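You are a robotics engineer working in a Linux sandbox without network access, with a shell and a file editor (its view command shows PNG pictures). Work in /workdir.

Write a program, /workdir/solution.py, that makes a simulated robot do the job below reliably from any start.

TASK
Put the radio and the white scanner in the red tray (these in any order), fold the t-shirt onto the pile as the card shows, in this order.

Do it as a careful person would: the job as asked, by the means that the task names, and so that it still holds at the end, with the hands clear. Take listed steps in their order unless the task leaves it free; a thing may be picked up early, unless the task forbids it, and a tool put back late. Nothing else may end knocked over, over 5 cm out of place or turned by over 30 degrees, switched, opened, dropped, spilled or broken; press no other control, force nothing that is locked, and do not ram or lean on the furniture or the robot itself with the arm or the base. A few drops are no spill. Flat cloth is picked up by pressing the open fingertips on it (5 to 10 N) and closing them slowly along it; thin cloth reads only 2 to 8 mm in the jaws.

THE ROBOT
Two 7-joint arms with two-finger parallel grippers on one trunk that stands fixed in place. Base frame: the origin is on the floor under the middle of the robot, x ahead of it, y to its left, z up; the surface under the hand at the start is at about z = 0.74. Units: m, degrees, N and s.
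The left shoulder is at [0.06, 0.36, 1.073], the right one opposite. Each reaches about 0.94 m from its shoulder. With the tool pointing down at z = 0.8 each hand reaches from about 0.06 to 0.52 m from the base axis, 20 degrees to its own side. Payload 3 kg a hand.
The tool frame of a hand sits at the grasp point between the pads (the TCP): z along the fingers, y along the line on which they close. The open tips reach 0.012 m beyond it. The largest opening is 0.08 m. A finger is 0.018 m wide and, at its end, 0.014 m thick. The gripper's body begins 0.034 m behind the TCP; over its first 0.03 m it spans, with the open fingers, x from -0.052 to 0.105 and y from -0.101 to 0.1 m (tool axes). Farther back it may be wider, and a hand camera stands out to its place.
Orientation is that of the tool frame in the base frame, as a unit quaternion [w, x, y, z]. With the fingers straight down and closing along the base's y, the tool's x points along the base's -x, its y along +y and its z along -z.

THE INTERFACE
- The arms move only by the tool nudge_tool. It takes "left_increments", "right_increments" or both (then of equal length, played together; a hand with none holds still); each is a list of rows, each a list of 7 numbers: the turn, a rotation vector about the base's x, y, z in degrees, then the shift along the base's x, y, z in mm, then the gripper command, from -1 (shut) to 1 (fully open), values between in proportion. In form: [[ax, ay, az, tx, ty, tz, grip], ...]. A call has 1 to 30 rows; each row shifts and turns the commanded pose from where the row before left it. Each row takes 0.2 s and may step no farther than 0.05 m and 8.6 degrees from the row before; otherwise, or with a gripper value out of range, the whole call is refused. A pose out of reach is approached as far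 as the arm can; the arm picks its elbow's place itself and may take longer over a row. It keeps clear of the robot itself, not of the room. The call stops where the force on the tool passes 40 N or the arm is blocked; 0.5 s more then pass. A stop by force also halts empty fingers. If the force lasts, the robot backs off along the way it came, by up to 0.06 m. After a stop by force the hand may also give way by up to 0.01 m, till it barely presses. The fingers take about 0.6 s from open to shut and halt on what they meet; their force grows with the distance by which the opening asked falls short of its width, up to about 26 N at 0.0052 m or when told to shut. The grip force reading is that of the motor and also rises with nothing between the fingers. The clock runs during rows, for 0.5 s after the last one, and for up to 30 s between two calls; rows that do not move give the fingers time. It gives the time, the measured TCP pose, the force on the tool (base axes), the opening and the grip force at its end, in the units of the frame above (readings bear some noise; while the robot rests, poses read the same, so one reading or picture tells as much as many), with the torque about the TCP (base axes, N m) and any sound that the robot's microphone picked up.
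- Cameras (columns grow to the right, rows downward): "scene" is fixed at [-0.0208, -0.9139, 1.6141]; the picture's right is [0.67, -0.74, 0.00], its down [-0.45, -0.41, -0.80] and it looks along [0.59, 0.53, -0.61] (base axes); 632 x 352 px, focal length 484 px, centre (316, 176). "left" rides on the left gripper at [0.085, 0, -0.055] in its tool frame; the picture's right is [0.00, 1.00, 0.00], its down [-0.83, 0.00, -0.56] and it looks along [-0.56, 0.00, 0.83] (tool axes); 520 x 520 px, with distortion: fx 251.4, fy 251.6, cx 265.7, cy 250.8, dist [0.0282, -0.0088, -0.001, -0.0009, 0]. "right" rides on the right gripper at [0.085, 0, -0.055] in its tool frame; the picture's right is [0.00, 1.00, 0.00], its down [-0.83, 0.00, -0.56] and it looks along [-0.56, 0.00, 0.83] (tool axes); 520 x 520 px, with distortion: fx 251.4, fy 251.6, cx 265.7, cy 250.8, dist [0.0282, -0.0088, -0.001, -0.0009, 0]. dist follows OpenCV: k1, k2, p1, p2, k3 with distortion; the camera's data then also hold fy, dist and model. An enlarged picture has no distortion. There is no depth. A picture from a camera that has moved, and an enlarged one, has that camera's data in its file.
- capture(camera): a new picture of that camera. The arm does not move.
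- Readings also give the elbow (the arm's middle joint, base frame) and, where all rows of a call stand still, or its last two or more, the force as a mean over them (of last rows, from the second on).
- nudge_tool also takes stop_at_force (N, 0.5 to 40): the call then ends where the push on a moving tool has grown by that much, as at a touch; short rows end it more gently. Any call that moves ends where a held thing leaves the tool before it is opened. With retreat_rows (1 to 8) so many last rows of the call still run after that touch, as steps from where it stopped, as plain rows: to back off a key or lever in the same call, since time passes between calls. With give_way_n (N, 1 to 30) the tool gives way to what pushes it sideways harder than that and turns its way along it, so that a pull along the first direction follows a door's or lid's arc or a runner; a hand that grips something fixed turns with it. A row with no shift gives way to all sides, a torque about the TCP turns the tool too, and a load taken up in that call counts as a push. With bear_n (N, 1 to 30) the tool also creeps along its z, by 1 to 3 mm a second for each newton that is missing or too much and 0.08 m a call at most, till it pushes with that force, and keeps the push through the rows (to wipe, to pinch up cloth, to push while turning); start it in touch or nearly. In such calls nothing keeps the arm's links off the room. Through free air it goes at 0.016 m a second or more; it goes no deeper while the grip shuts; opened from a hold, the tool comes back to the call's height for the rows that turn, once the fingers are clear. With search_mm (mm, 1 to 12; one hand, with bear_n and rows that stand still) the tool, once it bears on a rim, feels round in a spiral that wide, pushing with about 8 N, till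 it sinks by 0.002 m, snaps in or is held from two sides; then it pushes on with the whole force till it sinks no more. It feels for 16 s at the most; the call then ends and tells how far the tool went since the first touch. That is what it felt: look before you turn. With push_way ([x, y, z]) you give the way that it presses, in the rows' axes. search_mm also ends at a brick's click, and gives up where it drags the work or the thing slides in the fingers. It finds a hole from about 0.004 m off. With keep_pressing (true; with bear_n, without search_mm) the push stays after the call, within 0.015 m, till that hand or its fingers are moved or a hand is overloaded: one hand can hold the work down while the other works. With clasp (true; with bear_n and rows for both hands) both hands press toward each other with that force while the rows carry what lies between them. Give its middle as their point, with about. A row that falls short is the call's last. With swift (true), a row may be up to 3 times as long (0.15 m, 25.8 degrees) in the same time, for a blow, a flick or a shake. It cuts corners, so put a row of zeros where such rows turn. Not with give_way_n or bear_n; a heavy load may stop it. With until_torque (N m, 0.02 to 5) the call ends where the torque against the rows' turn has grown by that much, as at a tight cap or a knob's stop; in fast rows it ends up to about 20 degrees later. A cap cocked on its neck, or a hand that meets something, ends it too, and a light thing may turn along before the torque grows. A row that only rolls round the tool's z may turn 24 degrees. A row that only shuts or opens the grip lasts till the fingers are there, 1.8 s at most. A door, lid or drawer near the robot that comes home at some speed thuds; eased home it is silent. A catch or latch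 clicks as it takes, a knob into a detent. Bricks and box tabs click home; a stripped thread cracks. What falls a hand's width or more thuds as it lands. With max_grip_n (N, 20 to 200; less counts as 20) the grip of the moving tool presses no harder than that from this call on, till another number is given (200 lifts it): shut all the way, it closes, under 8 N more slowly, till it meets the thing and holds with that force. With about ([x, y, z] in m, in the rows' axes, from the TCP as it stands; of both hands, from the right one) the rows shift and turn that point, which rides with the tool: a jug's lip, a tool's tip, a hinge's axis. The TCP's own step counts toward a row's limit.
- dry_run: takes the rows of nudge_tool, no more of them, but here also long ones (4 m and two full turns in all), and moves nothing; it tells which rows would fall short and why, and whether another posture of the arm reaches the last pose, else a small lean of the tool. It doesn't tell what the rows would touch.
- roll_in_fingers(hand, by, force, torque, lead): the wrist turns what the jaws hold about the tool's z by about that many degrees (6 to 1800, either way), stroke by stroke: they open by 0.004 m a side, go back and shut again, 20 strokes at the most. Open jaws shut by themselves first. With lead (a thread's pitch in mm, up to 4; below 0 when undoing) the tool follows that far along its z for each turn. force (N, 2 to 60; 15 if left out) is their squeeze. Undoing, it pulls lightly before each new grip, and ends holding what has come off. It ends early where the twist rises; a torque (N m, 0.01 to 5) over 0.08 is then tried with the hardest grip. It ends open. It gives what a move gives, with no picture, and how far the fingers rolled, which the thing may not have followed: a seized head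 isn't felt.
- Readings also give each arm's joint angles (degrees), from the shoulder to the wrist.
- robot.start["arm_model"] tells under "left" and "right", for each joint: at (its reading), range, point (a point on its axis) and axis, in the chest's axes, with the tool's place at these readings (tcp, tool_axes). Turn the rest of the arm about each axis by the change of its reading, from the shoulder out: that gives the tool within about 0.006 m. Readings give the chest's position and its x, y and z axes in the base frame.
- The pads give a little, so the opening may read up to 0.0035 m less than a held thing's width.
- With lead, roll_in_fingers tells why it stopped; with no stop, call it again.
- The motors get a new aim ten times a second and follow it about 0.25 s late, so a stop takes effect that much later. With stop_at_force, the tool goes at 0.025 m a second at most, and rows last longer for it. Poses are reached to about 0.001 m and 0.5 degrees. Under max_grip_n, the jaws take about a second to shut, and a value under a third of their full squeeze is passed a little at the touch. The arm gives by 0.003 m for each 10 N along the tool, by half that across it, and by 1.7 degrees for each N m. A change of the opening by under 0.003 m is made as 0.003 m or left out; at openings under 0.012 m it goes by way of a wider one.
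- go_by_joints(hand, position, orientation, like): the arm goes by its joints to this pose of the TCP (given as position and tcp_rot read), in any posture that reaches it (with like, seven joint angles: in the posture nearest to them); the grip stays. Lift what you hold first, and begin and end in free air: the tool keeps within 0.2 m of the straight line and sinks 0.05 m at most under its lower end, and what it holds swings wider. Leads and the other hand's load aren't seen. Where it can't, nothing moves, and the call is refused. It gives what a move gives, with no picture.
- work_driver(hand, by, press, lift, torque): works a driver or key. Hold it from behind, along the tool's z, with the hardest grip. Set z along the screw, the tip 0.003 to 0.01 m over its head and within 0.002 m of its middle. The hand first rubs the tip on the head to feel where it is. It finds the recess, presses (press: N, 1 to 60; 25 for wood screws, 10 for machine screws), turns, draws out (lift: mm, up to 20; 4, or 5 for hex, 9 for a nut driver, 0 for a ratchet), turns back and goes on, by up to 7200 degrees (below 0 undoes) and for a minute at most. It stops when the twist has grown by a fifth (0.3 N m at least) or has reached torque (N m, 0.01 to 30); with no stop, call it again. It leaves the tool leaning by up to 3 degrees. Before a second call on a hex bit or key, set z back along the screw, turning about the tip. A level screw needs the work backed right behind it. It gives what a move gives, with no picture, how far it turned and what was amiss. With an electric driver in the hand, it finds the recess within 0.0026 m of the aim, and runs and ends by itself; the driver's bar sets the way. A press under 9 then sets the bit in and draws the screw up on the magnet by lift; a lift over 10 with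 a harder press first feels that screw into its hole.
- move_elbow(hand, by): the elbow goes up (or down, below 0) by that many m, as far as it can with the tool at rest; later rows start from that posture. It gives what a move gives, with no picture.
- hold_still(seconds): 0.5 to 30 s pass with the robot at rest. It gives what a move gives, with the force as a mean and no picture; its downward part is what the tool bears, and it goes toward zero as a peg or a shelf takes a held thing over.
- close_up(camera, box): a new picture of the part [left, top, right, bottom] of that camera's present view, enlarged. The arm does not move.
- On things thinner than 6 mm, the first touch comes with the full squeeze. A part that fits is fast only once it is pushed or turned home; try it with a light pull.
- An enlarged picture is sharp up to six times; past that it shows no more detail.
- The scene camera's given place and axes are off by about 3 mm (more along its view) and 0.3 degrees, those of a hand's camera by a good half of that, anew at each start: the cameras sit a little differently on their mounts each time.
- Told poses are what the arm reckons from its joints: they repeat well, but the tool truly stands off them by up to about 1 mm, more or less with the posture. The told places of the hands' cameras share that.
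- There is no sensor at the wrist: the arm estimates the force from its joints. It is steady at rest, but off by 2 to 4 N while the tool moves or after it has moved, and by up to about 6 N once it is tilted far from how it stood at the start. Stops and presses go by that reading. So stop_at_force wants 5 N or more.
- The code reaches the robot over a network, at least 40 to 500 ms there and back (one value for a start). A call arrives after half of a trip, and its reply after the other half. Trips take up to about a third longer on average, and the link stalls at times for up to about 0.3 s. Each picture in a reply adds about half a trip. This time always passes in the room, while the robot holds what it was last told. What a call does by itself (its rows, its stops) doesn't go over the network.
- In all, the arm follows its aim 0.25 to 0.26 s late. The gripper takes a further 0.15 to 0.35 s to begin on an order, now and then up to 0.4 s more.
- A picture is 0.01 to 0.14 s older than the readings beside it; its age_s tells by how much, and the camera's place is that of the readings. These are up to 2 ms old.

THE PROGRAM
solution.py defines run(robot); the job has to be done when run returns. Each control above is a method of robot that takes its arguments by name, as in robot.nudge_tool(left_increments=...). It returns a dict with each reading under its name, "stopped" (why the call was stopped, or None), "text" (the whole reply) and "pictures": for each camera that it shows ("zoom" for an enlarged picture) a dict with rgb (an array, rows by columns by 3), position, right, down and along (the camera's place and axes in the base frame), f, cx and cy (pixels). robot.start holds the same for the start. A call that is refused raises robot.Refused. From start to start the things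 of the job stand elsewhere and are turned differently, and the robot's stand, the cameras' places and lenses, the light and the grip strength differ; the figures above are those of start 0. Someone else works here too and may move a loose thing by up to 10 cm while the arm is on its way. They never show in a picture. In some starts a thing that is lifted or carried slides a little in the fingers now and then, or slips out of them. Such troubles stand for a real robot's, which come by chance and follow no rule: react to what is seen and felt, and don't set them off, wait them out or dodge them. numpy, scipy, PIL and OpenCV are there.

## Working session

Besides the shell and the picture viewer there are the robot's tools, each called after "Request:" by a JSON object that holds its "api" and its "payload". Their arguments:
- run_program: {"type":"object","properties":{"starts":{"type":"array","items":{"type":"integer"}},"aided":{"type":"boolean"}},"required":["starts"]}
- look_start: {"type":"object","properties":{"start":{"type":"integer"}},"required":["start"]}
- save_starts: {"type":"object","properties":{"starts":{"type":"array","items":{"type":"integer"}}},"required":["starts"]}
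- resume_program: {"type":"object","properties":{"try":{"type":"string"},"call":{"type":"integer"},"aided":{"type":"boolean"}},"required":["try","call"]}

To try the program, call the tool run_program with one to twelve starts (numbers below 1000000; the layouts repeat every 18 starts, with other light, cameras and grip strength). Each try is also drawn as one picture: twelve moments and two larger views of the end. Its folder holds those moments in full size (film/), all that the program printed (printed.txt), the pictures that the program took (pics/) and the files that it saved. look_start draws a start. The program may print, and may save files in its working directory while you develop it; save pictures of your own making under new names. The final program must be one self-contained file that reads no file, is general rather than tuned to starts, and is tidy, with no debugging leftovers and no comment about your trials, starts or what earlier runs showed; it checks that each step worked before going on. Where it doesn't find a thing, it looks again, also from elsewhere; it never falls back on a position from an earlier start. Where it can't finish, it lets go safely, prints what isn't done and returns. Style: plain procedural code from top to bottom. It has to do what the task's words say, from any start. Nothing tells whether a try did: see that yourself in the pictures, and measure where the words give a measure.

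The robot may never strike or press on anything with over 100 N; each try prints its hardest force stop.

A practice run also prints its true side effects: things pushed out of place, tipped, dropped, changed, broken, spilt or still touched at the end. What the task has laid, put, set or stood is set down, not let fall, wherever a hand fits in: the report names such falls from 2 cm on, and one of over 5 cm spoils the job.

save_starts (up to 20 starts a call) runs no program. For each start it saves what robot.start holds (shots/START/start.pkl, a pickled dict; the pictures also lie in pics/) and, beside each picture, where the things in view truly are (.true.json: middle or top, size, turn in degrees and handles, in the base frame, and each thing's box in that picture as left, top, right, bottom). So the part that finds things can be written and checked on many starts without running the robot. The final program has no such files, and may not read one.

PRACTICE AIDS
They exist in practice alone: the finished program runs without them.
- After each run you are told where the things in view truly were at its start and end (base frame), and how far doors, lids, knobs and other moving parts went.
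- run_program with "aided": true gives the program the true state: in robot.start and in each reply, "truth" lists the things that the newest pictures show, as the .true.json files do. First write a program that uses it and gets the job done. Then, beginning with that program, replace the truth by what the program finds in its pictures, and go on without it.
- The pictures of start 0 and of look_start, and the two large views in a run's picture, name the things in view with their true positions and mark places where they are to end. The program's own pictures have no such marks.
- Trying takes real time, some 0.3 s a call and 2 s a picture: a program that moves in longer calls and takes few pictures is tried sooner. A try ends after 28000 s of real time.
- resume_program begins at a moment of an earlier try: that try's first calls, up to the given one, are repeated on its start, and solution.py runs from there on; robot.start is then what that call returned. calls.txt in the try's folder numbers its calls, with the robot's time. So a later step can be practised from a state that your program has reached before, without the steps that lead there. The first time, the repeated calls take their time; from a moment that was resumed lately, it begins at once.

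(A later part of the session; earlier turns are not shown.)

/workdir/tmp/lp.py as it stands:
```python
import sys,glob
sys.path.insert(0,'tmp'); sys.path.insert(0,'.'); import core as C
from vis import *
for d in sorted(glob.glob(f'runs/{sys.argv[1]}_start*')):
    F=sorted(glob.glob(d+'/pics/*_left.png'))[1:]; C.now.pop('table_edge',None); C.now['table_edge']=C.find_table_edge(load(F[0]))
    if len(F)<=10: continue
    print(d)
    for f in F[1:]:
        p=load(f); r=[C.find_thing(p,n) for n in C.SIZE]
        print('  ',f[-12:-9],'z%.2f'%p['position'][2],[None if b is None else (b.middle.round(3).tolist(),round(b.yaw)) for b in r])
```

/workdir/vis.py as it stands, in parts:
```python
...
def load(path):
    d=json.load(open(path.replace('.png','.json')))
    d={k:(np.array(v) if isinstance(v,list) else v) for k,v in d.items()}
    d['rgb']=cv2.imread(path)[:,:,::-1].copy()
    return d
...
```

Request:
{"api": "run_program", "payload": {"starts": [3030,3031,3032,3033,3034,3035,3036,3037,3038,3039,3040,3041]}}

```text
start 3030: the program ran to its end; ended at 276 s after 120 calls; force stops 0; side effects: none; picture: runs/063_start3030/film.png
truly, at the start (base frame, m): radio middle [0.431, 0.11, 0.753], turned 81.0 degrees; red tray top [0.47, 0.37, 0.744], turned -90.0 degrees; white scanner middle [0.606, 0.232, 0.751], turned 73.0 degrees; blue t-shirt middle [0.487, -0.194, 0.762], its own corners (two of the hem, then the upper outer ends) [[0.457, -0.272, 0.743], [0.268, -0.163, 0.742], [0.608, 0.084, 0.748], [0.408, -0.338, 0.741]], the middle of its top edge [0.693, -0.219, 0.742], 37% lying open; red tray middle [0.47, 0.37, 0.755], turned -90.0 degrees
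truly, at the end (base frame, m): radio middle [0.415, 0.369, 0.757], turned 91.0 degrees; red tray top [0.47, 0.37, 0.744], turned -90.0 degrees; white scanner middle [0.528, 0.371, 0.755], turned 90.0 degrees; blue t-shirt middle [0.43, -0.566, 0.795], its own corners (two of the hem, then the upper outer ends) [[0.563, -0.517, 0.789], [0.561, -0.645, 0.783], [0.529, -0.642, 0.811], [0.494, -0.499, 0.803]], the middle of its top edge [0.608, -0.566, 0.781], 27% lying open; red tray middle [0.47, 0.37, 0.755], turned -90.0 degrees

start 3031: the program ran to its end; ended at 295 s after 120 calls; force stops 0; side effects: none; picture: runs/063_start3031/film.png
truly, at the start (base frame, m): radio middle [0.361, 0.122, 0.753], turned -20.0 degrees; red tray top [0.52, 0.37, 0.744], turned -90.0 degrees; white scanner middle [0.706, 0.235, 0.751], turned 152.0 degrees; blue t-shirt middle [0.585, -0.193, 0.762], its own corners (two of the hem, then the upper outer ends) [[0.547, -0.267, 0.742], [0.372, -0.136, 0.742], [0.738, 0.069, 0.748], [0.49, -0.327, 0.741]], the middle of its top edge [0.787, -0.242, 0.742], 37% lying open; red tray middle [0.52, 0.37, 0.755], turned -90.0 degrees
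truly, at the end (base frame, m): radio middle [0.459, 0.369, 0.757], turned -90.0 degrees; red tray top [0.52, 0.37, 0.744], turned -90.0 degrees; white scanner middle [0.575, 0.372, 0.755], turned 89.0 degrees; blue t-shirt middle [0.506, -0.572, 0.794], its own corners (two of the hem, then the upper outer ends) [[0.634, -0.52, 0.784], [0.62, -0.652, 0.792], [0.593, -0.643, 0.804], [0.583, -0.508, 0.799]], the middle of its top edge [0.693, -0.583, 0.781], 28% lying open; red tray middle [0.52, 0.37, 0.755], turned -90.0 degrees

start 3032: the program ran to its end; ended at 291 s after 120 calls; force stops 0; side effects: none; picture: runs/063_start3032/film.png
truly, at the start (base frame, m): radio middle [0.546, 0.135, 0.753], turned -3.0 degrees; red tray top [0.52, 0.42, 0.744], turned -90.0 degrees; white scanner middle [0.587, 0.245, 0.751], turned -35.0 degrees; blue t-shirt middle [0.549, -0.141, 0.762], its own corners (two of the hem, then the upper outer ends) [[0.512, -0.215, 0.743], [0.335, -0.088, 0.742], [0.697, 0.124, 0.748], [0.456, -0.277, 0.741]], the middle of its top edge [0.751, -0.186, 0.742], 37% lying open; red tray middle [0.52, 0.42, 0.755], turned -90.0 degrees
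truly, at the end (base frame, m): radio middle [0.573, 0.409, 0.757], turned -90.0 degrees; red tray top [0.52, 0.42, 0.744], turned -90.0 degrees; white scanner middle [0.46, 0.413, 0.755], turned -89.0 degrees; blue t-shirt middle [0.495, -0.569, 0.794], its own corners (two of the hem, then the upper outer ends) [[0.628, -0.508, 0.786], [0.618, -0.635, 0.787], [0.586, -0.631, 0.801], [0.569, -0.48, 0.801]], the middle of its top edge [0.675, -0.571, 0.781], 27% lying open; red tray middle [0.52, 0.42, 0.755], turned -90.0 degrees

start 3033: the program ran to its end; ended at 306 s after 120 calls; force stops 0; side effects: none; picture: runs/063_start3033/film.png
truly, at the start (base frame, m): radio middle [0.328, 0.083, 0.753], turned 75.0 degrees; red tray top [0.47, 0.37, 0.744], turned -90.0 degrees; white scanner middle [0.434, 0.077, 0.751], turned 115.0 degrees; blue t-shirt middle [0.489, -0.215, 0.762], its own corners (two of the hem, then the upper outer ends) [[0.457, -0.292, 0.743], [0.272, -0.177, 0.742], [0.618, 0.059, 0.748], [0.406, -0.357, 0.741]], the middle of its top edge [0.694, -0.246, 0.742], 37% lying open; red tray middle [0.47, 0.37, 0.755], turned -90.0 degrees
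truly, at the end (base frame, m): radio middle [0.414, 0.369, 0.757], turned 90.0 degrees; red tray top [0.47, 0.37, 0.744], turned -90.0 degrees; white scanner middle [0.529, 0.372, 0.755], turned 90.0 degrees; blue t-shirt middle [0.452, -0.617, 0.794], its own corners (two of the hem, then the upper outer ends) [[0.559, -0.536, 0.784], [0.599, -0.69, 0.782], [0.561, -0.668, 0.803], [0.51, -0.538, 0.807]], the middle of its top edge [0.633, -0.583, 0.781], 28% lying open; red tray middle [0.47, 0.37, 0.755], turned -90.0 degrees

start 3034: the program ran to its end; ended at 301 s after 120 calls; force stops 0; side effects: none; picture: runs/063_start3034/film.png
truly, at the start (base frame, m): radio middle [0.434, 0.099, 0.753], turned -116.0 degrees; red tray top [0.52, 0.37, 0.744], turned -90.0 degrees; white scanner middle [0.591, 0.206, 0.751], turned 76.0 degrees; blue t-shirt middle [0.547, -0.195, 0.762], its own corners (two of the hem, then the upper outer ends) [[0.516, -0.272, 0.743], [0.329, -0.161, 0.742], [0.671, 0.082, 0.748], [0.466, -0.339, 0.741]], the middle of its top edge [0.752, -0.222, 0.742], 37% lying open; red tray middle [0.52, 0.37, 0.755], turned -90.0 degrees
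truly, at the end (base frame, m): radio middle [0.464, 0.365, 0.757], turned -90.0 degrees; red tray top [0.52, 0.37, 0.744], turned -90.0 degrees; white scanner middle [0.579, 0.376, 0.755], turned 91.0 degrees; blue t-shirt middle [0.499, -0.546, 0.793], its own corners (two of the hem, then the upper outer ends) [[0.619, -0.499, 0.796], [0.617, -0.623, 0.785], [0.586, -0.621, 0.799], [0.584, -0.477, 0.799]], the middle of its top edge [0.679, -0.563, 0.781], 28% lying open; red tray middle [0.52, 0.37, 0.755], turned -90.0 degrees

start 3035: the program ran to its end; ended at 289 s after 120 calls; force stops 0; side effects: none; picture: runs/063_start3035/film.png
truly, at the start (base frame, m): radio middle [0.303, 0.048, 0.753], turned 151.0 degrees; red tray top [0.47, 0.22, 0.744], turned -90.0 degrees; white scanner middle [0.507, -0.018, 0.751], turned 122.0 degrees; blue t-shirt middle [0.497, -0.335, 0.762], its own corners (two of the hem, then the upper outer ends) [[0.467, -0.412, 0.743], [0.279, -0.302, 0.742], [0.619, -0.057, 0.748], [0.417, -0.479, 0.741]], the middle of its top edge [0.703, -0.361, 0.742], 37% lying open; red tray middle [0.47, 0.22, 0.755], turned -90.0 degrees
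truly, at the end (base frame, m): radio middle [0.414, 0.223, 0.757], turned 92.0 degrees; red tray top [0.47, 0.22, 0.744], turned -90.0 degrees; white scanner middle [0.527, 0.223, 0.755], turned 91.0 degrees; blue t-shirt middle [0.44, -0.769, 0.793], its own corners (two of the hem, then the upper outer ends) [[0.569, -0.68, 0.783], [0.571, -0.826, 0.781], [0.545, -0.838, 0.801], [0.498, -0.683, 0.806]], the middle of its top edge [0.624, -0.742, 0.781], 29% lying open

start 3036: the program ran to its end; ended at 284 s after 120 calls; force stops 0; side effects: none; picture: runs/063_start3036/film.png
truly, at the start (base frame, m): radio middle [0.434, 0.019, 0.753], turned 60.0 degrees; red tray top [0.47, 0.27, 0.744], turned -90.0 degrees; white scanner middle [0.603, 0.088, 0.751], turned -44.0 degrees; blue t-shirt middle [0.498, -0.302, 0.762], its own corners (two of the hem, then the upper outer ends) [[0.467, -0.379, 0.743], [0.28, -0.268, 0.742], [0.622, -0.025, 0.748], [0.417, -0.445, 0.741]], the middle of its top edge [0.703, -0.33, 0.742], 37% lying open; red tray middle [0.47, 0.27, 0.755], turned -90.0 degrees
truly, at the end (base frame, m): radio middle [0.414, 0.268, 0.757], turned 90.0 degrees; red tray top [0.47, 0.27, 0.744], turned -90.0 degrees; white scanner middle [0.526, 0.27, 0.755], turned -91.0 degrees; blue t-shirt middle [0.468, -0.697, 0.794], its own corners (two of the hem, then the upper outer ends) [[0.593, -0.636, 0.786], [0.6, -0.757, 0.798], [0.56, -0.773, 0.809], [0.558, -0.63, 0.799]], the middle of its top edge [0.648, -0.714, 0.781], 27% lying open; red tray middle [0.47, 0.27, 0.755], turned -90.0 degrees

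start 3037: the program ran to its end; ended at 268 s after 120 calls; force stops 0; side effects: none; picture: runs/063_start3037/film.png
truly, at the start (base frame, m): radio middle [0.402, 0.133, 0.753], turned -73.0 degrees; red tray top [0.57, 0.37, 0.744], turned -90.0 degrees; white scanner middle [0.737, 0.193, 0.751], turned -39.0 degrees; blue t-shirt middle [0.626, -0.174, 0.762], its own corners (two of the hem, then the upper outer ends) [[0.595, -0.251, 0.743], [0.409, -0.137, 0.742], [0.754, 0.101, 0.748], [0.544, -0.317, 0.741]], the middle of its top edge [0.831, -0.204, 0.742], 37% lying open; red tray middle [0.57, 0.37, 0.755], turned -90.0 degrees
truly, at the end (base frame, m): radio middle [0.514, 0.369, 0.757], turned -89.0 degrees; red tray top [0.57, 0.37, 0.744], turned -90.0 degrees; white scanner middle [0.626, 0.376, 0.755], turned -90.0 degrees; blue t-shirt middle [0.535, -0.571, 0.793], its own corners (two of the hem, then the upper outer ends) [[0.668, -0.544, 0.788], [0.662, -0.668, 0.783], [0.621, -0.671, 0.8], [0.617, -0.482, 0.8]], the middle of its top edge [0.716, -0.596, 0.781], 29% lying open; red tray middle [0.57, 0.37, 0.755], turned -90.0 degrees

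start 3038: the program ran to its end; ended at 302 s after 120 calls; force stops 0; side effects: none; picture: runs/063_start3038/film.png
truly, at the start (base frame, m): radio middle [0.384, 0.106, 0.753], turned 24.0 degrees; red tray top [0.47, 0.37, 0.744], turned -90.0 degrees; white scanner middle [0.628, 0.19, 0.751], turned 46.0 degrees; blue t-shirt middle [0.527, -0.193, 0.762], its own corners (two of the hem, then the upper outer ends) [[0.492, -0.268, 0.743], [0.312, -0.144, 0.742], [0.671, 0.074, 0.748], [0.437, -0.331, 0.741]], the middle of its top edge [0.731, -0.235, 0.742], 37% lying open; red tray middle [0.47, 0.37, 0.755], turned -90.0 degrees
truly, at the end (base frame, m): radio middle [0.412, 0.37, 0.757], turned -89.0 degrees; red tray top [0.47, 0.37, 0.744], turned -90.0 degrees; white scanner middle [0.526, 0.375, 0.755], turned 91.0 degrees; blue t-shirt middle [0.443, -0.541, 0.794], its own corners (two of the hem, then the upper outer ends) [[0.558, -0.49, 0.782], [0.581, -0.633, 0.794], [0.53, -0.616, 0.809], [0.507, -0.479, 0.798]], the middle of its top edge [0.618, -0.557, 0.781], 27% lying open; red tray middle [0.47, 0.37, 0.755], turned -90.0 degrees

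start 3039: the program ran to its end; ended at 288 s after 132 calls; force stops 0; side effects: none; picture: runs/063_start3039/film.png
truly, at the start (base frame, m): radio middle [0.434, 0.164, 0.753], turned 150.0 degrees; red tray top [0.52, 0.42, 0.744], turned -90.0 degrees; white scanner middle [0.615, 0.234, 0.751], turned 113.0 degrees; blue t-shirt middle [0.576, -0.134, 0.762], its own corners (two of the hem, then the upper outer ends) [[0.548, -0.212, 0.743], [0.357, -0.106, 0.742], [0.693, 0.146, 0.748], [0.5, -0.28, 0.741]], the middle of its top edge [0.783, -0.156, 0.742], 37% lying open; red tray middle [0.52, 0.42, 0.755], turned -90.0 degrees
truly, at the end (base frame, m): radio middle [0.46, 0.425, 0.757], turned 90.0 degrees; red tray top [0.52, 0.42, 0.744], turned -90.0 degrees; white scanner middle [0.574, 0.425, 0.755], turned 91.0 degrees; blue t-shirt middle [0.489, -0.55, 0.797], its own corners (two of the hem, then the upper outer ends) [[0.633, -0.496, 0.798], [0.592, -0.609, 0.81], [0.566, -0.625, 0.802], [0.547, -0.461, 0.807]], the middle of its top edge [0.659, -0.546, 0.781], 26% lying open; red tray middle [0.52, 0.42, 0.755], turned -90.0 degrees

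start 3040: the program ran to its end; ended at 314 s after 125 calls; force stops 0; side effects: none; picture: runs/063_start3040/film.png
truly, at the start (base frame, m): radio middle [0.327, 0.173, 0.753], turned 33.0 degrees; red tray top [0.47, 0.37, 0.744], turned -90.0 degrees; white scanner middle [0.56, 0.154, 0.751], turned -111.0 degrees; blue t-shirt middle [0.464, -0.185, 0.762], its own corners (two of the hem, then the upper outer ends) [[0.422, -0.257, 0.743], [0.254, -0.119, 0.742], [0.628, 0.07, 0.748], [0.363, -0.315, 0.741]], the middle of its top edge [0.663, -0.243, 0.742], 37% lying open; red tray middle [0.47, 0.37, 0.755], turned -90.0 degrees
truly, at the end (base frame, m): radio middle [0.417, 0.375, 0.757], turned 90.0 degrees; red tray top [0.47, 0.37, 0.744], turned -90.0 degrees; white scanner middle [0.531, 0.377, 0.755], turned -90.0 degrees; blue t-shirt middle [0.445, -0.63, 0.793], its own corners (two of the hem, then the upper outer ends) [[0.559, -0.587, 0.796], [0.575, -0.722, 0.784], [0.532, -0.7, 0.803], [0.52, -0.564, 0.807]], the middle of its top edge [0.627, -0.633, 0.781], 27% lying open; red tray middle [0.47, 0.37, 0.755], turned -90.0 degrees

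start 3041: the program ran to its end; ended at 300 s after 120 calls; force stops 0; side effects: none; picture: runs/063_start3041/film.png
truly, at the start (base frame, m): radio middle [0.634, 0.167, 0.753], turned 61.0 degrees; red tray top [0.57, 0.37, 0.744], turned -90.0 degrees; white scanner middle [0.734, 0.227, 0.751], turned 96.0 degrees; blue t-shirt middle [0.577, -0.194, 0.762], its own corners (two of the hem, then the upper outer ends) [[0.54, -0.269, 0.743], [0.363, -0.142, 0.742], [0.724, 0.071, 0.748], [0.484, -0.33, 0.741]], the middle of its top edge [0.779, -0.239, 0.742], 37% lying open; red tray middle [0.57, 0.37, 0.755], turned -90.0 degrees
truly, at the end (base frame, m): radio middle [0.626, 0.368, 0.757], turned 90.0 degrees; red tray top [0.57, 0.37, 0.744], turned -90.0 degrees; white scanner middle [0.513, 0.37, 0.755], turned 90.0 degrees; blue t-shirt middle [0.548, -0.614, 0.794], its own corners (two of the hem, then the upper outer ends) [[0.656, -0.505, 0.786], [0.668, -0.651, 0.789], [0.665, -0.67, 0.801], [0.624, -0.517, 0.802]], the middle of its top edge [0.736, -0.595, 0.781], 28% lying open; red tray middle [0.57, 0.37, 0.755], turned -90.0 degrees
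```

```bash
cd /workdir; R=063; cat runs/${R}_start*/printed.txt; python3 chk.py $R tmp/fin.png; python3 allst.py $R; python3 tmp/q.py $R; python3 tmp/lp.py $R
```

```text
3030 L6 over far/near/left/right [10, -3, 6, 1] tucks 0 pile back [6.0, 3.0]
3031 L7 over far/near/left/right [14, 1, -1, 10] tucks 0 pile back [5.0, -6.0]
3032 L8 over far/near/left/right [7, 6, -2, 7] tucks 0 pile back [4.0, -8.0]
3033 L9 over far/near/left/right [14, -2, 15, -1] tucks 0 pile back [16.0, 9.0]
3034 L10 over far/near/left/right [8, 1, 0, 14] tucks 0 pile back [-4.0, -9.0]
3035 L11 over far/near/left/right [13, 0, 11, 10] tucks 0 pile back [14.0, 1.0]
3036 L12 over far/near/left/right [11, 1, 0, 3] tucks 0 pile back [11.0, -5.0]
3037 L13 over far/near/left/right [16, -1, 12, 5] tucks 0 pile back [-11.0, 5.0]
3038 L14 over far/near/left/right [2, 1, 3, 11] tucks 0 pile back [3.0, -6.0]
3039 L15 over far/near/left/right [-5, 1, 3, -3] tucks 0 pile back [-1.0, 0.0]
3040 L16 over far/near/left/right [7, 4, 3, 3] tucks 1 pile back [3.0, 1.0]
3041 L17 over far/near/left/right [12, 1, 6, 5] tucks 0 pile back [12.0, -1.0]
063_start3030 L6  e 0.222 text u,w,ang [18.3, 1.3, 1.2] tucks 0 strip 0.671 x 0.279 packet 0.355 x 0.283 pile yaw 2 x 0.44
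063_start3031 L7  e 0.267 text u,w,ang [29.6, -6.2, -1.3] tucks 0 strip 0.673 x 0.277 packet 0.342 x 0.280 pile yaw 2 x 0.51
063_start3032 L8  e 0.269 text u,w,ang [17.0, -4.2, -1.5] tucks 0 strip 0.671 x 0.281 packet 0.343 x 0.282 pile yaw 2 x 0.50
063_start3033 L9  e 0.221 text u,w,ang [27.5, 5.1, 4.2] tucks 0 strip 0.658 x 0.274 packet 0.353 x 0.279 pile yaw 2 x 0.43
063_start3034 L10 e 0.272 text u,w,ang [18.5, -12.7, -0.6] tucks 0 strip 0.657 x 0.279 packet 0.332 x 0.280 pile yaw 2 x 0.51
063_start3035 L11 e 0.220 text u,w,ang [24.9, 4.4, 2.9] tucks 0 strip 0.671 x 0.281 packet 0.354 x 0.284 pile yaw 2 x 0.42
063_start3036 L12 e 0.221 text u,w,ang [14.1, -22.5, -4.0] tucks 0 strip 0.658 x 0.276 packet 0.336 x 0.273 pile yaw 2 x 0.46
063_start3037 L13 e 0.321 text u,w,ang [25.1, -1.3, 3.4] tucks 0 strip 0.673 x 0.289 packet 0.335 x 0.289 pile yaw 5 x 0.55
063_start3038 L14 e 0.219 text u,w,ang [11.9, -20.0, -0.0] tucks 0 strip 0.662 x 0.279 packet 0.332 x 0.281 pile yaw 2 x 0.45
063_start3039 L15 e 0.266 text u,w,ang [6.1, 8.6, -0.0] tucks 0 strip 0.651 x 0.269 packet 0.331 x 0.273 pile yaw 2 x 0.50
063_start3040 L16 e 0.226 text u,w,ang [13.8, 9.8, 1.3] tucks 1 strip 0.673 x 0.277 packet 0.331 x 0.281 pile yaw 2 x 0.46
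063_start3041 L17 e 0.320 text u,w,ang [25.0, -15.6, 1.5] tucks 0 strip 0.665 x 0.285 packet 0.345 x 0.287 pile yaw 4 x 0.53
3039 bare    1   0 -0.3 | shirt    3    7  1.8 | g99 24.7 g90 12.2
3030 bare    1   1 -0.4 | shirt   19    1  2.0 | g99 22.2 g90 14.4
3036 bare    1  -0 -0.1 | shirt   14  -24 -3.7 | g99 22.1 g90 14.1
3040 bare    1  -0 -0.2 | shirt   14    8  1.4 | g99 21.4 g90 14.6
3037 bare    1  -0 -0.3 | shirt   25   -2  3.5 | g99 20.1 g90 12.7
3038 bare    1   0 -0.0 | shirt   12  -21 -0.2 | g99 19.8 g90 12.2
3034 bare    1   0 -0.3 | shirt   18  -13 -0.3 | g99 19.2 g90 12.3
3035 bare    1  -0 -0.3 | shirt   25    4  3.4 | g99 18.7 g90 11.9
3041 bare    0   0 -0.2 | shirt   25  -16  2.0 | g99 17.6 g90 11.7
3032 bare    1   0 -0.2 | shirt   17   -4 -1.5 | g99 16.6 g90 11.5
3033 bare    1   0 -0.2 | shirt   27    4  4.2 | g99 14.8 g90  9.8
3031 bare    1  -0 -0.3 | shirt   29   -7 -1.5 | g99 14.6 g90 10.2
[ 0.9  0.  -0.2 19.  -5.3  0.9 19.3 12.3] [ 0.3  0.3  0.1  7.2 10.5  2.3  2.9  1.4]
runs/063_start3039
   006 z1.35 [([0.433, 0.169], -30), ([0.611, 0.237], -67)]
   008 z0.95 [([0.436, 0.166], -31), None]
   010 z0.88 [([0.439, 0.163], -34), None]
   022 z1.35 [([0.454, 0.427], -90), ([0.611, 0.237], -67)]
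   024 z1.35 [([0.454, 0.428], -90), ([0.611, 0.237], -67)]
   027 z0.95 [None, ([0.617, 0.234], -67)]
   029 z0.88 [None, ([0.618, 0.231], -68)]
   039 z1.35 [([0.454, 0.429], -90), ([0.605, 0.257], -74)]
   042 z0.95 [None, ([0.61, 0.253], -74)]
   044 z0.88 [None, ([0.612, 0.249], -74)]
   056 z1.35 [([0.454, 0.428], -90), ([0.569, 0.432], -90)]
   058 z1.35 [([0.454, 0.429], -90), ([0.57, 0.433], -90)]
```

View /workdir/tmp/fin.png

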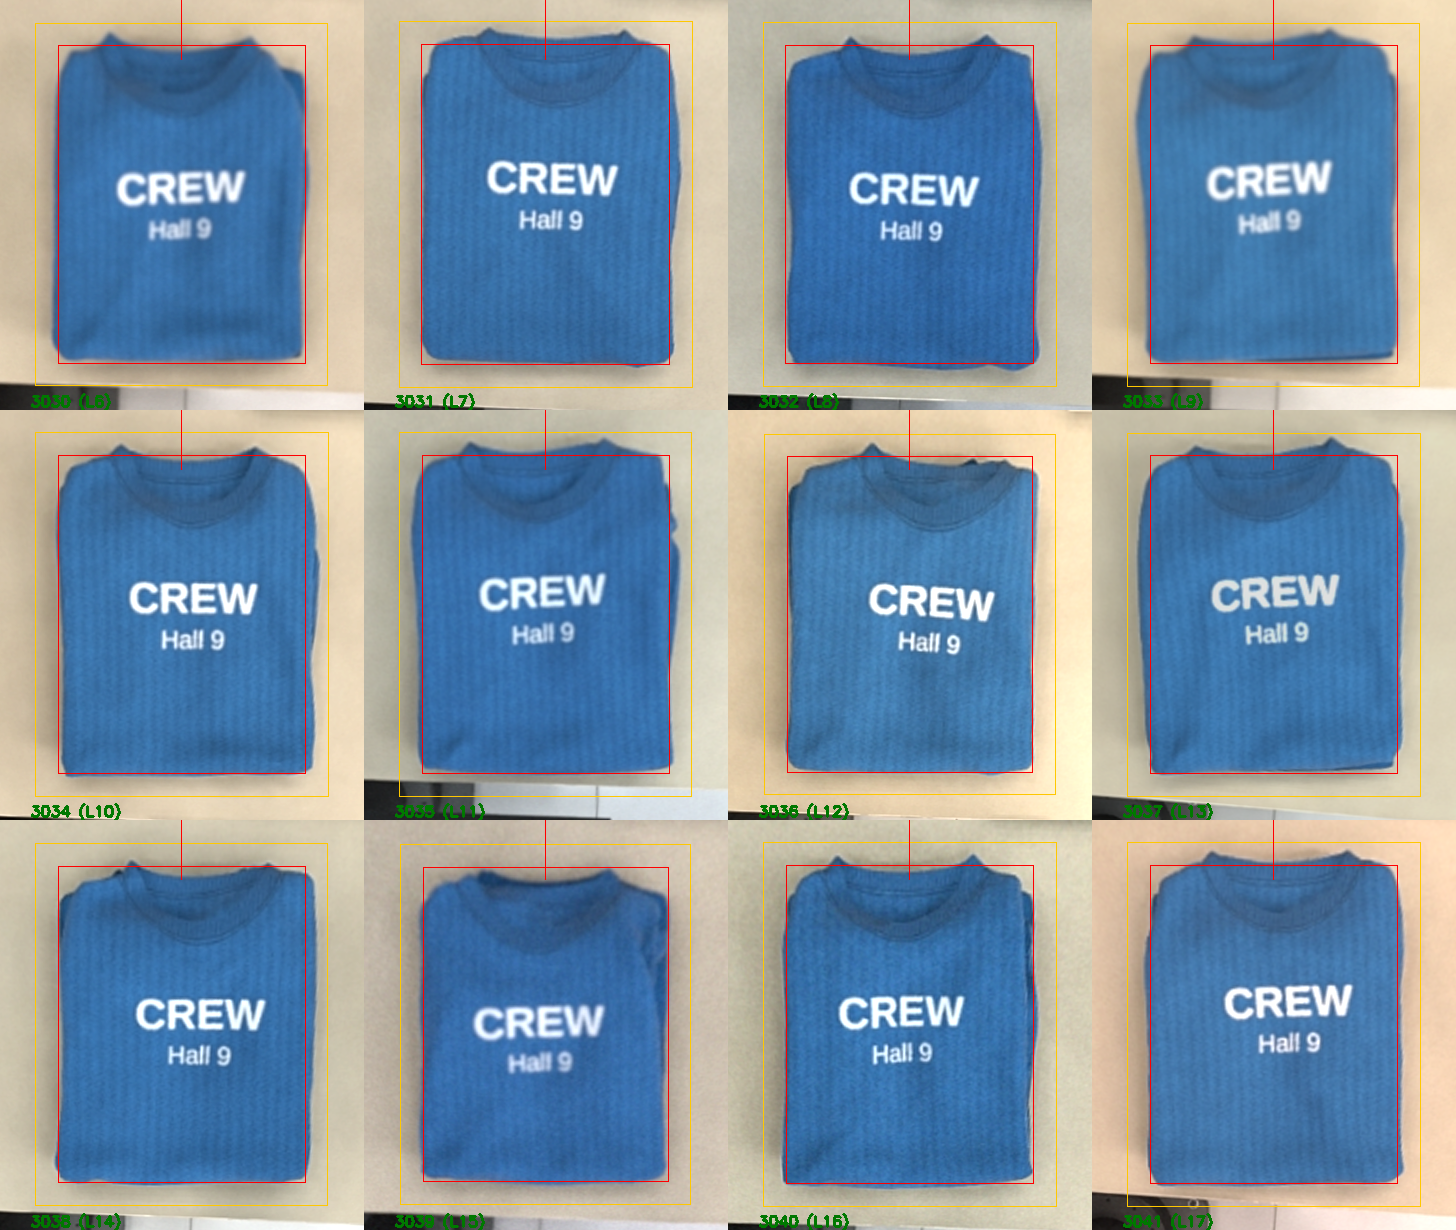

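```bash
cd /workdir; cat > tmp/co.py <<'E'
import pickle,cv2,numpy as np,glob,sys
res=1.3
def mask(im):
    f=cv2.GaussianBlur(im.astype(np.float32),(0,0),1)
    m=((f[...,0]-f[...,2])/(f[...,0]+f[...,2]+10)>0.17).astype(np.uint8)
    m=cv2.morphologyEx(m,cv2.MORPH_OPEN,np.ones((3,3)))
    n,l,s,_=cv2.connectedComponentsWithStats(m); return l==1+np.argmax(s[1:,4])
def tips(m):
    cols=np.nonzero(m.any(0))[0]; top=np.argmax(m[:,cols],0).astype(float)
    t=cv2.GaussianBlur(top[None],(0,0),1)[0]; best=None
    # two peaks 0.13-0.17 m apart
    base=cv2.GaussianBlur(top[None],(0,0),7)[0]; pk=base-t
    for i in range(8,len(cols)-8):
        for j in range(i+95,min(i+130,len(cols)-8)):
            s=pk[i]+pk[j]
            if best is None or s>best[0]: best=(s,i,j)
    _,i,j=best; return np.array([cols[i],top[i]]),np.array([cols[j],top[j]])
def sides(m,r0,r1):
    rr=np.arange(r0,r1); l=np.argmax(m[rr],1); r=m.shape[1]-1-np.argmax(m[rr,::-1],1)
    return np.polyfit(rr,l,1),np.polyfit(rr,r,1)
rows=[]
for f in [f for r in sys.argv[1:] for f in sorted(glob.glob(f'tmp/cache/{r}_*.pkl'))]:
    R=pickle.load(open(f,'rb')); k=int(f.split('start')[1][:-4]); o=[k,k%18,R['e']]
    for key in ('strip','packet'):
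        m=mask(R[key]); a,b=tips(m); c=(a+b)/2; top=int(c[1])
        L,Rr=sides(m,top+60,top+240)
        mid=(np.polyval(L,c[1])+np.polyval(Rr,c[1]))/2; slope=(L[0]+Rr[0])/2
        o+=[(c[0]-mid)*res,np.degrees(np.arctan2(b[1]-a[1],b[0]-a[0])+np.arctan(slope))]
    m=mask(R['far']); a,b=tips(m); c=(a+b)/2; L,_=sides(m,int(c[1])+100,int(c[1])+450)
    o+=[(c[0]-np.polyval(L,c[1]))*res]
    m=mask(R['turned']); a,b=tips(m); o+=[(m.shape[1]/2-(a[0]+b[0])/2)*res,R['text'][1]]
    rows.append(o)
A=np.array(rows); np.set_printoptions(suppress=True,precision=2,linewidth=160)
print('start L e | strip off, ang | packet off, ang | far d | final collar, text')
for r in A[np.argsort(A[:,-1])]: print('%d L%-2d %.2f | %5.1f %5.1f | %5.1f %5.1f | %5.1f | %5.1f %5.1f'%tuple(r))
print(A[:,2:].mean(0),A[:,2:].std(0)); print(np.corrcoef(A[:,2:].T)[-2:])
E
python3 tmp/co.py 058 060 061 062 063
```

```text
start L e | strip off, ang | packet off, ang | far d | final collar, text
3036 L12 0.22 |  45.6   8.8 |  54.7   9.3 | 115.7 |  50.7 -22.5
3038 L14 0.22 |  54.1   7.5 | -52.2  -4.5 | 117.2 |  50.1 -20.0
3011 L5  0.27 | -50.3  -6.9 | -46.6 -21.8 |  85.4 | -70.2 -15.9
3041 L17 0.32 |  65.5   6.3 | -60.7 -11.8 | 369.6 |  60.5 -15.6
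3013 L7  0.27 |  69.7  20.7 |  64.2  16.9 | 134.5 |  44.2 -13.5
3022 L16 0.22 |  70.2  28.9 | -68.7  -3.6 | 132.4 |  68.9 -13.3
3034 L10 0.27 | -53.2   0.9 | -63.8  -6.4 | 275.6 | -58.5 -12.7
1576 L10 0.27 | -50.5   0.6 | -63.5  -7.8 | 287.3 | -61.1 -11.7
1540 L10 0.27 | -68.3 -27.4 | -41.2  -6.5 | 278.1 | -58.5 -11.0
1443 L3  0.42 |  57.7  13.5 |  59.1  15.7 |  78.6 |  61.8 -10.1
1452 L12 0.22 |  57.3   8.5 | -57.9  -3.9 | 134.3 |  60.5  -7.4
3031 L7  0.27 |  62.5   3.5 | -45.0  -0.5 | 133.7 | -52.0  -6.2
1450 L10 0.27 | -50.2   0.5 | -47.5  -5.3 | 282.1 | -65.0  -6.2
1457 L17 0.32 | -51.8   4.8 | -50.0  -6.5 | 362.7 | -42.9  -6.1
3021 L15 0.27 |  57.3  -0.5 | -65.2  -4.4 | 125.9 |  55.9  -4.9
1533 L3  0.42 |  58.2   2.1 | -54.8  -6.7 |  79.7 | -48.1  -4.6
1528 L16 0.22 | -68.8  -1.3 | -65.7  -7.2 |  77.9 | -66.3  -4.4
3032 L8  0.27 |  55.9   2.8 | -53.8 -17.0 | 132.3 | -59.8  -4.2
1454 L14 0.22 | -64.6 -20.9 | -63.1  -5.8 | 354.7 |  -4.5  -3.9
3007 L1  0.27 | -64.6 -22.0 | -55.4  -3.1 | 301.3 | -55.9  -3.8
3028 L4  0.22 |  58.1   1.5 | -48.8  -7.6 | 128.1 | -59.1  -3.2
3009 L3  0.42 |  56.2   8.2 | -49.4 -10.7 |  87.6 | -53.3  -3.1
1446 L6  0.22 |  66.4  13.9 | -51.8  -4.7 |  74.7 | -67.0  -3.0
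1448 L8  0.27 | -68.4  -0.2 | -53.9  -3.2 |  77.5 | -55.9  -2.5
3012 L6  0.22 |  62.7   5.6 |  61.3   7.2 | 135.9 | -66.3  -2.5
1441 L1  0.27 | -69.3 -23.9 | -43.0 -22.4 | 290.6 | -55.2  -2.5
3020 L14 0.22 |  55.9   3.0 | -59.5 -23.8 | 132.9 |  59.8  -1.8
3006 L0  0.27 |  49.0   4.1 | -54.9 -20.6 |  83.0 | -11.1  -1.6
3037 L13 0.32 | -63.3 -13.0 | -54.6 -28.4 | 379.8 | -55.2  -1.3
1515 L3  0.42 | -63.0   1.8 | -55.9  -8.3 |  75.1 | -59.1  -1.3
3029 L5  0.27 | -55.7   0.1 | -41.4  -1.4 |  73.4 | -50.7  -1.2
1557 L9  0.22 |  44.9   6.9 | -50.1  -4.6 | 123.8 | -52.6  -1.2
3016 L10 0.27 | -53.9  -1.1 |  56.2   4.6 | 279.4 |  61.8  -1.1
3010 L4  0.22 | -60.6 -20.6 |  57.3   8.8 | 189.6 |  65.0  -0.4
3019 L13 0.32 | -45.7   1.4 | -43.6 -10.9 |  88.9 | -56.6   0.2
1525 L13 0.32 | -71.2 -23.7 | -64.3  -9.3 | 260.8 |  51.4   0.7
3030 L6  0.22 | -71.2  -1.8 | -57.0 -17.5 |  80.0 |  65.7   1.3
3014 L8  0.27 | -67.1   0.9 | -56.0  -3.6 | 132.3 |  70.9   2.2
3023 L17 0.32 | -60.6  -0.2 | -75.1  -7.7 | 137.0 | -50.7   2.5
3027 L3  0.42 |  50.0   4.8 |  48.2   7.6 |  75.9 | -50.7   2.7
1449 L9  0.22 | -55.9  -0.4 | -71.3  -9.5 |  82.2 |  60.5   2.8
3024 L0  0.27 | -41.7  -2.1 | -45.6 -13.4 |  94.2 | -63.1   2.8
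1455 L15 0.27 |  46.2   5.0 | -66.8  -2.0 | 132.7 | -41.0   3.3
1451 L11 0.22 | -59.3  -2.9 | -60.9 -11.7 |  74.7 |  67.0   4.0
3035 L11 0.22 |  64.6   8.3 | -53.0 -19.8 | 132.3 | -57.2   4.4
1516 L4  0.22 | -65.4 -24.7 | -69.6 -29.4 | 184.5 |  64.4   4.6
3017 L11 0.22 | -65.1  -0.3 |  45.4   9.2 |  72.6 | -67.6   4.7
1519 L7  0.27 | -74.2 -26.4 | -63.4 -16.4 |  68.0 | -63.1   4.9
3033 L9  0.22 |  64.4  10.7 | -61.9  -4.7 | 127.9 | -51.4   5.1
1562 L14 0.22 |  64.6   2.1 | -40.2  -3.1 |  68.9 |  52.6   6.4
3026 L2  0.22 |  61.6   6.9 | -63.6  -3.3 | 138.8 | -57.2   8.3
3039 L15 0.27 |  52.3   1.4 | -51.6 -19.8 | 127.8 |  58.5   8.6
3018 L12 0.22 | -64.1  -1.8 | -55.9  -9.7 | 122.6 |  16.2   9.1
1532 L2  0.22 |  56.9   4.4 | -54.0  -2.6 | 133.7 |  10.4   9.3
3040 L16 0.23 |  61.4   5.3 | -46.8   1.3 | 135.0 |  58.5   9.8
3025 L1  0.27 | -33.0   0.9 | -71.6 -14.3 | 303.7 | -70.2  10.2
3015 L9  0.22 |  57.5   2.4 | -69.0  -5.3 | 136.8 |  18.2  12.9
1440 L0  0.27 |  66.4   2.5 | -71.8 -13.4 |  76.3 | -53.3  13.0
3008 L2  0.22 |  50.5   3.5 | -60.2 -17.4 |  71.7 | -50.1  18.4
[  0.27   0.21  -0.12 -41.44  -7.16 153.39 -12.33  -1.23] [ 0.06 59.48 11.08 39.46  9.71 89.46 54.67  8.16]
[[-0.2   0.14  0.1   0.15  0.14 -0.03  1.   -0.08]
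 [-0.16 -0.   -0.13 -0.25 -0.24 -0.24 -0.08  1.  ]]
```

```bash
cd /workdir; python3 - <<'E'
s=open('tmp/co.py').read()
i=s.index('def tips'); j=s.index('def sides')
s=s[:i]+'''def tips(m,c0=None):
    h=m.shape[0]; c0=c0 or int(np.nonzero(m[h//2])[0].mean())
    top=np.array([h//3-np.argmin(m[h//3::-1,c]) if not m[:h//3,c].all() else 0 for c in range(m.shape[1])],float)
    t=cv2.GaussianBlur(top[None],(0,0),1.2)[0]; out=[]
    for lo,hi in ((c0-82,c0-30),(c0+30,c0+82)):
        i=lo+np.argmin(t[lo:hi]); out.append(np.array([i,t[i]]))
    return out
'''+s[j:]
s=s.replace("m=mask(R['far']); a,b=tips(m);","m=mask(R['far']); a,b=tips(m,int(np.argmax(m[200]))+105);")
open('tmp/co.py','w').write(s)
E
python3 tmp/co.py 058 060 061 062 063
```

```text
start L e | strip off, ang | packet off, ang | far d | final collar, text
3036 L12 0.22 | -14.1  -1.5 | -13.7   3.4 | 115.0 |  -7.2 -22.5
3038 L14 0.22 |  -8.1   3.9 | -15.9   3.7 | 117.9 | -18.2 -20.0
3011 L5  0.27 |  -0.7  -4.1 |  -3.3  -1.5 | 139.8 | -18.9 -15.9
3041 L17 0.32 |   3.6   3.5 |   1.9   5.1 | 134.3 |  -5.2 -15.6
3013 L7  0.27 |  -1.9   2.4 | -11.9   2.2 | 134.4 | -13.0 -13.5
3022 L16 0.22 |   4.1   7.0 |   1.4   4.8 | 132.5 | -16.2 -13.3
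3034 L10 0.27 |   0.7   0.9 |  -0.2   2.8 | 124.2 |  -5.2 -12.7
1576 L10 0.27 | -17.4   0.6 |   1.5   6.4 | 118.3 | -11.1 -11.7
1540 L10 0.27 |  -2.4 -13.6 |   3.4   2.9 | 127.9 |  -6.5 -11.0
1443 L3  0.42 | -11.2  -3.2 |  -3.5   3.4 | 126.2 | -11.7 -10.1
1452 L12 0.22 |   0.1  -0.2 |   3.0   1.7 | 133.0 | -14.3  -7.4
3031 L7  0.27 |   2.0   4.0 |   4.1   3.8 | 134.4 | -11.1  -6.2
1450 L10 0.27 |   8.3   0.5 |  -2.8   1.0 | 130.6 |  -7.8  -6.2
1457 L17 0.32 |   3.8   5.9 |   6.0   0.2 | 134.4 |   8.5  -6.1
3021 L15 0.27 | -11.3  -0.0 |  -4.2   1.2 | 127.2 | -14.3  -4.9
1533 L3  0.42 |   7.2  -0.8 |  11.0   5.7 | 144.5 |   1.3  -4.6
1528 L16 0.22 |  -5.7   0.8 |  -5.3   3.0 | 132.9 | -14.3  -4.4
3032 L8  0.27 |  -2.1   2.9 |   6.4   4.8 | 132.8 |  -9.1  -4.2
1454 L14 0.22 |  -1.7  -9.1 |  -2.6   3.8 | 125.4 |  -4.5  -3.9
3007 L1  0.27 |  -9.1   0.8 |  -5.4   2.5 | 120.6 |  -7.2  -3.8
3028 L4  0.22 |  -1.4 -10.8 |  11.0   3.6 | 127.5 |  -3.2  -3.2
3009 L3  0.42 |  -1.6  -1.3 | -17.2   4.4 | 132.1 |  -6.5  -3.1
1446 L6  0.22 |   4.5   4.7 |  -7.8   2.5 | 134.5 |  -7.8  -3.0
1448 L8  0.27 |  -2.1   2.9 |   1.4   0.3 | 135.8 |  -7.2  -2.5
3012 L6  0.22 |   5.2   3.9 |   5.4   6.9 | 135.7 |  -5.2  -2.5
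1441 L1  0.27 |  -6.1  13.3 |   1.2   3.8 | 130.1 |  -5.9  -2.5
3020 L14 0.22 |   0.1   2.8 |   4.6   6.0 | 132.9 |  -2.0  -1.8
3006 L0  0.27 |   5.9   3.0 |   6.0   2.1 | 138.2 | -10.4  -1.6
3037 L13 0.32 |   2.6   2.2 |  -2.3   0.8 | 140.2 |  11.1  -1.3
1515 L3  0.42 |   3.7   2.9 |   2.2   2.2 | 135.9 |   1.3  -1.3
3029 L5  0.27 | -14.3  -0.7 |  -5.7   5.1 | 123.3 |  -6.5  -1.2
1557 L9  0.22 |  -9.6   0.2 |  -5.9   3.7 | 122.4 |  -3.2  -1.2
3016 L10 0.27 | -10.6 -14.2 |  -2.4   3.2 | 120.8 |  -3.2  -1.1
3010 L4  0.22 |  -6.9  -9.5 |  -3.8   3.3 | 122.7 |  -5.2  -0.4
3019 L13 0.32 |  -1.0   3.1 |   8.6   4.8 | 132.8 |   0.0   0.2
1525 L13 0.32 |  -1.4 -14.2 |   2.6  -1.6 | 134.0 |  13.7   0.7
3030 L6  0.22 |  -3.7  -1.0 |  -1.5   0.9 | 130.8 |   3.2   1.3
3014 L8  0.27 |  -2.0   2.9 |   1.4   3.2 | 132.9 |  -6.5   2.2
3023 L17 0.32 |  -2.8   3.0 |  -7.6   0.2 | 137.6 |   5.2   2.5
3027 L3  0.42 |  -8.0  -3.2 |  -6.9   1.6 | 128.6 |   6.5   2.7
1449 L9  0.22 |   3.0  -1.9 |  -2.8   1.1 | 133.5 |   5.2   2.8
3024 L0  0.27 |  -2.3   2.4 |  -0.5   1.4 | 129.3 |   6.5   2.8
1455 L15 0.27 |  -3.1   2.4 |   1.5   3.4 | 132.6 |   0.7   3.3
1451 L11 0.22 | -12.6  -0.7 | -15.1  -3.6 | 121.4 |   3.9   4.0
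3035 L11 0.22 |  -2.7   1.0 |   3.2   5.0 | 131.0 |   9.8   4.4
1516 L4  0.22 | -12.7 -12.8 |  -6.0   1.7 | 120.3 |   4.5   4.6
3017 L11 0.22 | -11.5   0.1 |  -7.8   1.1 | 122.2 |  -0.7   4.7
1519 L7  0.27 |  -7.0  -1.0 |   2.6   6.2 | 126.0 |   5.2   4.9
3033 L9  0.22 |  -4.5  -1.6 |  -2.9   2.2 | 127.9 |  11.7   5.1
1562 L14 0.22 |   5.3   4.2 |  -0.8   2.0 | 135.7 |   9.1   6.4
3026 L2  0.22 |  -0.3   1.9 |   1.8   5.1 | 138.8 |  16.2   8.3
3039 L15 0.27 |  -1.4   1.5 | -18.7  -1.7 | 128.4 |   0.0   8.6
3018 L12 0.22 | -14.7  -1.6 | -13.0  -0.9 | 122.5 |  15.0   9.1
1532 L2  0.22 |   1.0   3.6 |   4.5   5.6 | 132.9 |   4.5   9.3
3040 L16 0.23 |   3.4   4.1 |   2.5   1.0 | 135.0 |   4.5   9.8
3025 L1  0.27 |  -4.4   0.9 |   7.9   2.3 | 126.9 |  18.9  10.2
3015 L9  0.22 |  -3.0  -2.6 |   2.2   1.1 | 136.1 |  18.2  12.9
1440 L0  0.27 |   1.6   2.2 |   4.9   2.0 | 140.1 |  13.0  13.0
3008 L2  0.22 | -12.8  -0.1 |  -6.0   5.2 | 122.3 |  -1.3  18.4
[  0.27  -3.12  -0.12  -1.51   2.68 130.13  -1.23  -1.23] [0.06 6.17 5.2  6.76 2.19 6.39 9.35 8.16]
[[ 0.01  0.06 -0.1   0.17 -0.23  0.17  1.    0.73]
 [-0.16 -0.03 -0.01  0.1  -0.15  0.14  0.73  1.  ]]
```

```bash
cd /workdir; cmp solution.py runs/063_start3041/solution.py && cmp solution.py runs/062_start3018/solution.py && echo "same as tried"; python3 -m py_compile solution.py && echo compiles; grep -n -i "open(\|truth\|start [0-9]\|trial\|debug\|imwrite\|pickle" solution.py; grep -c "print(" solution.py
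```

```text
same as tried
compiles
1
```

View /workdir/runs/062_start3028/film.png

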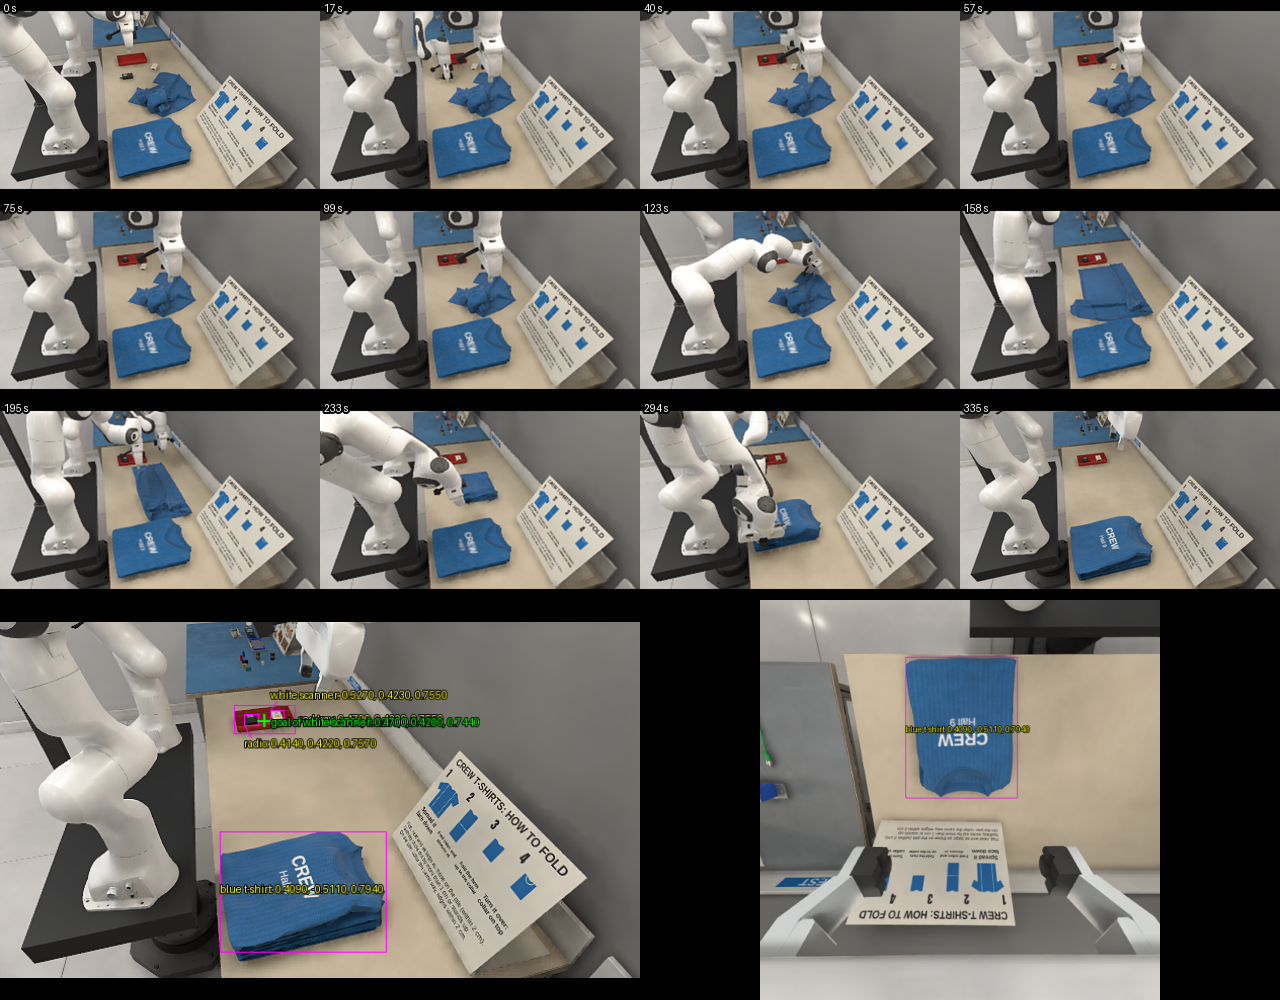

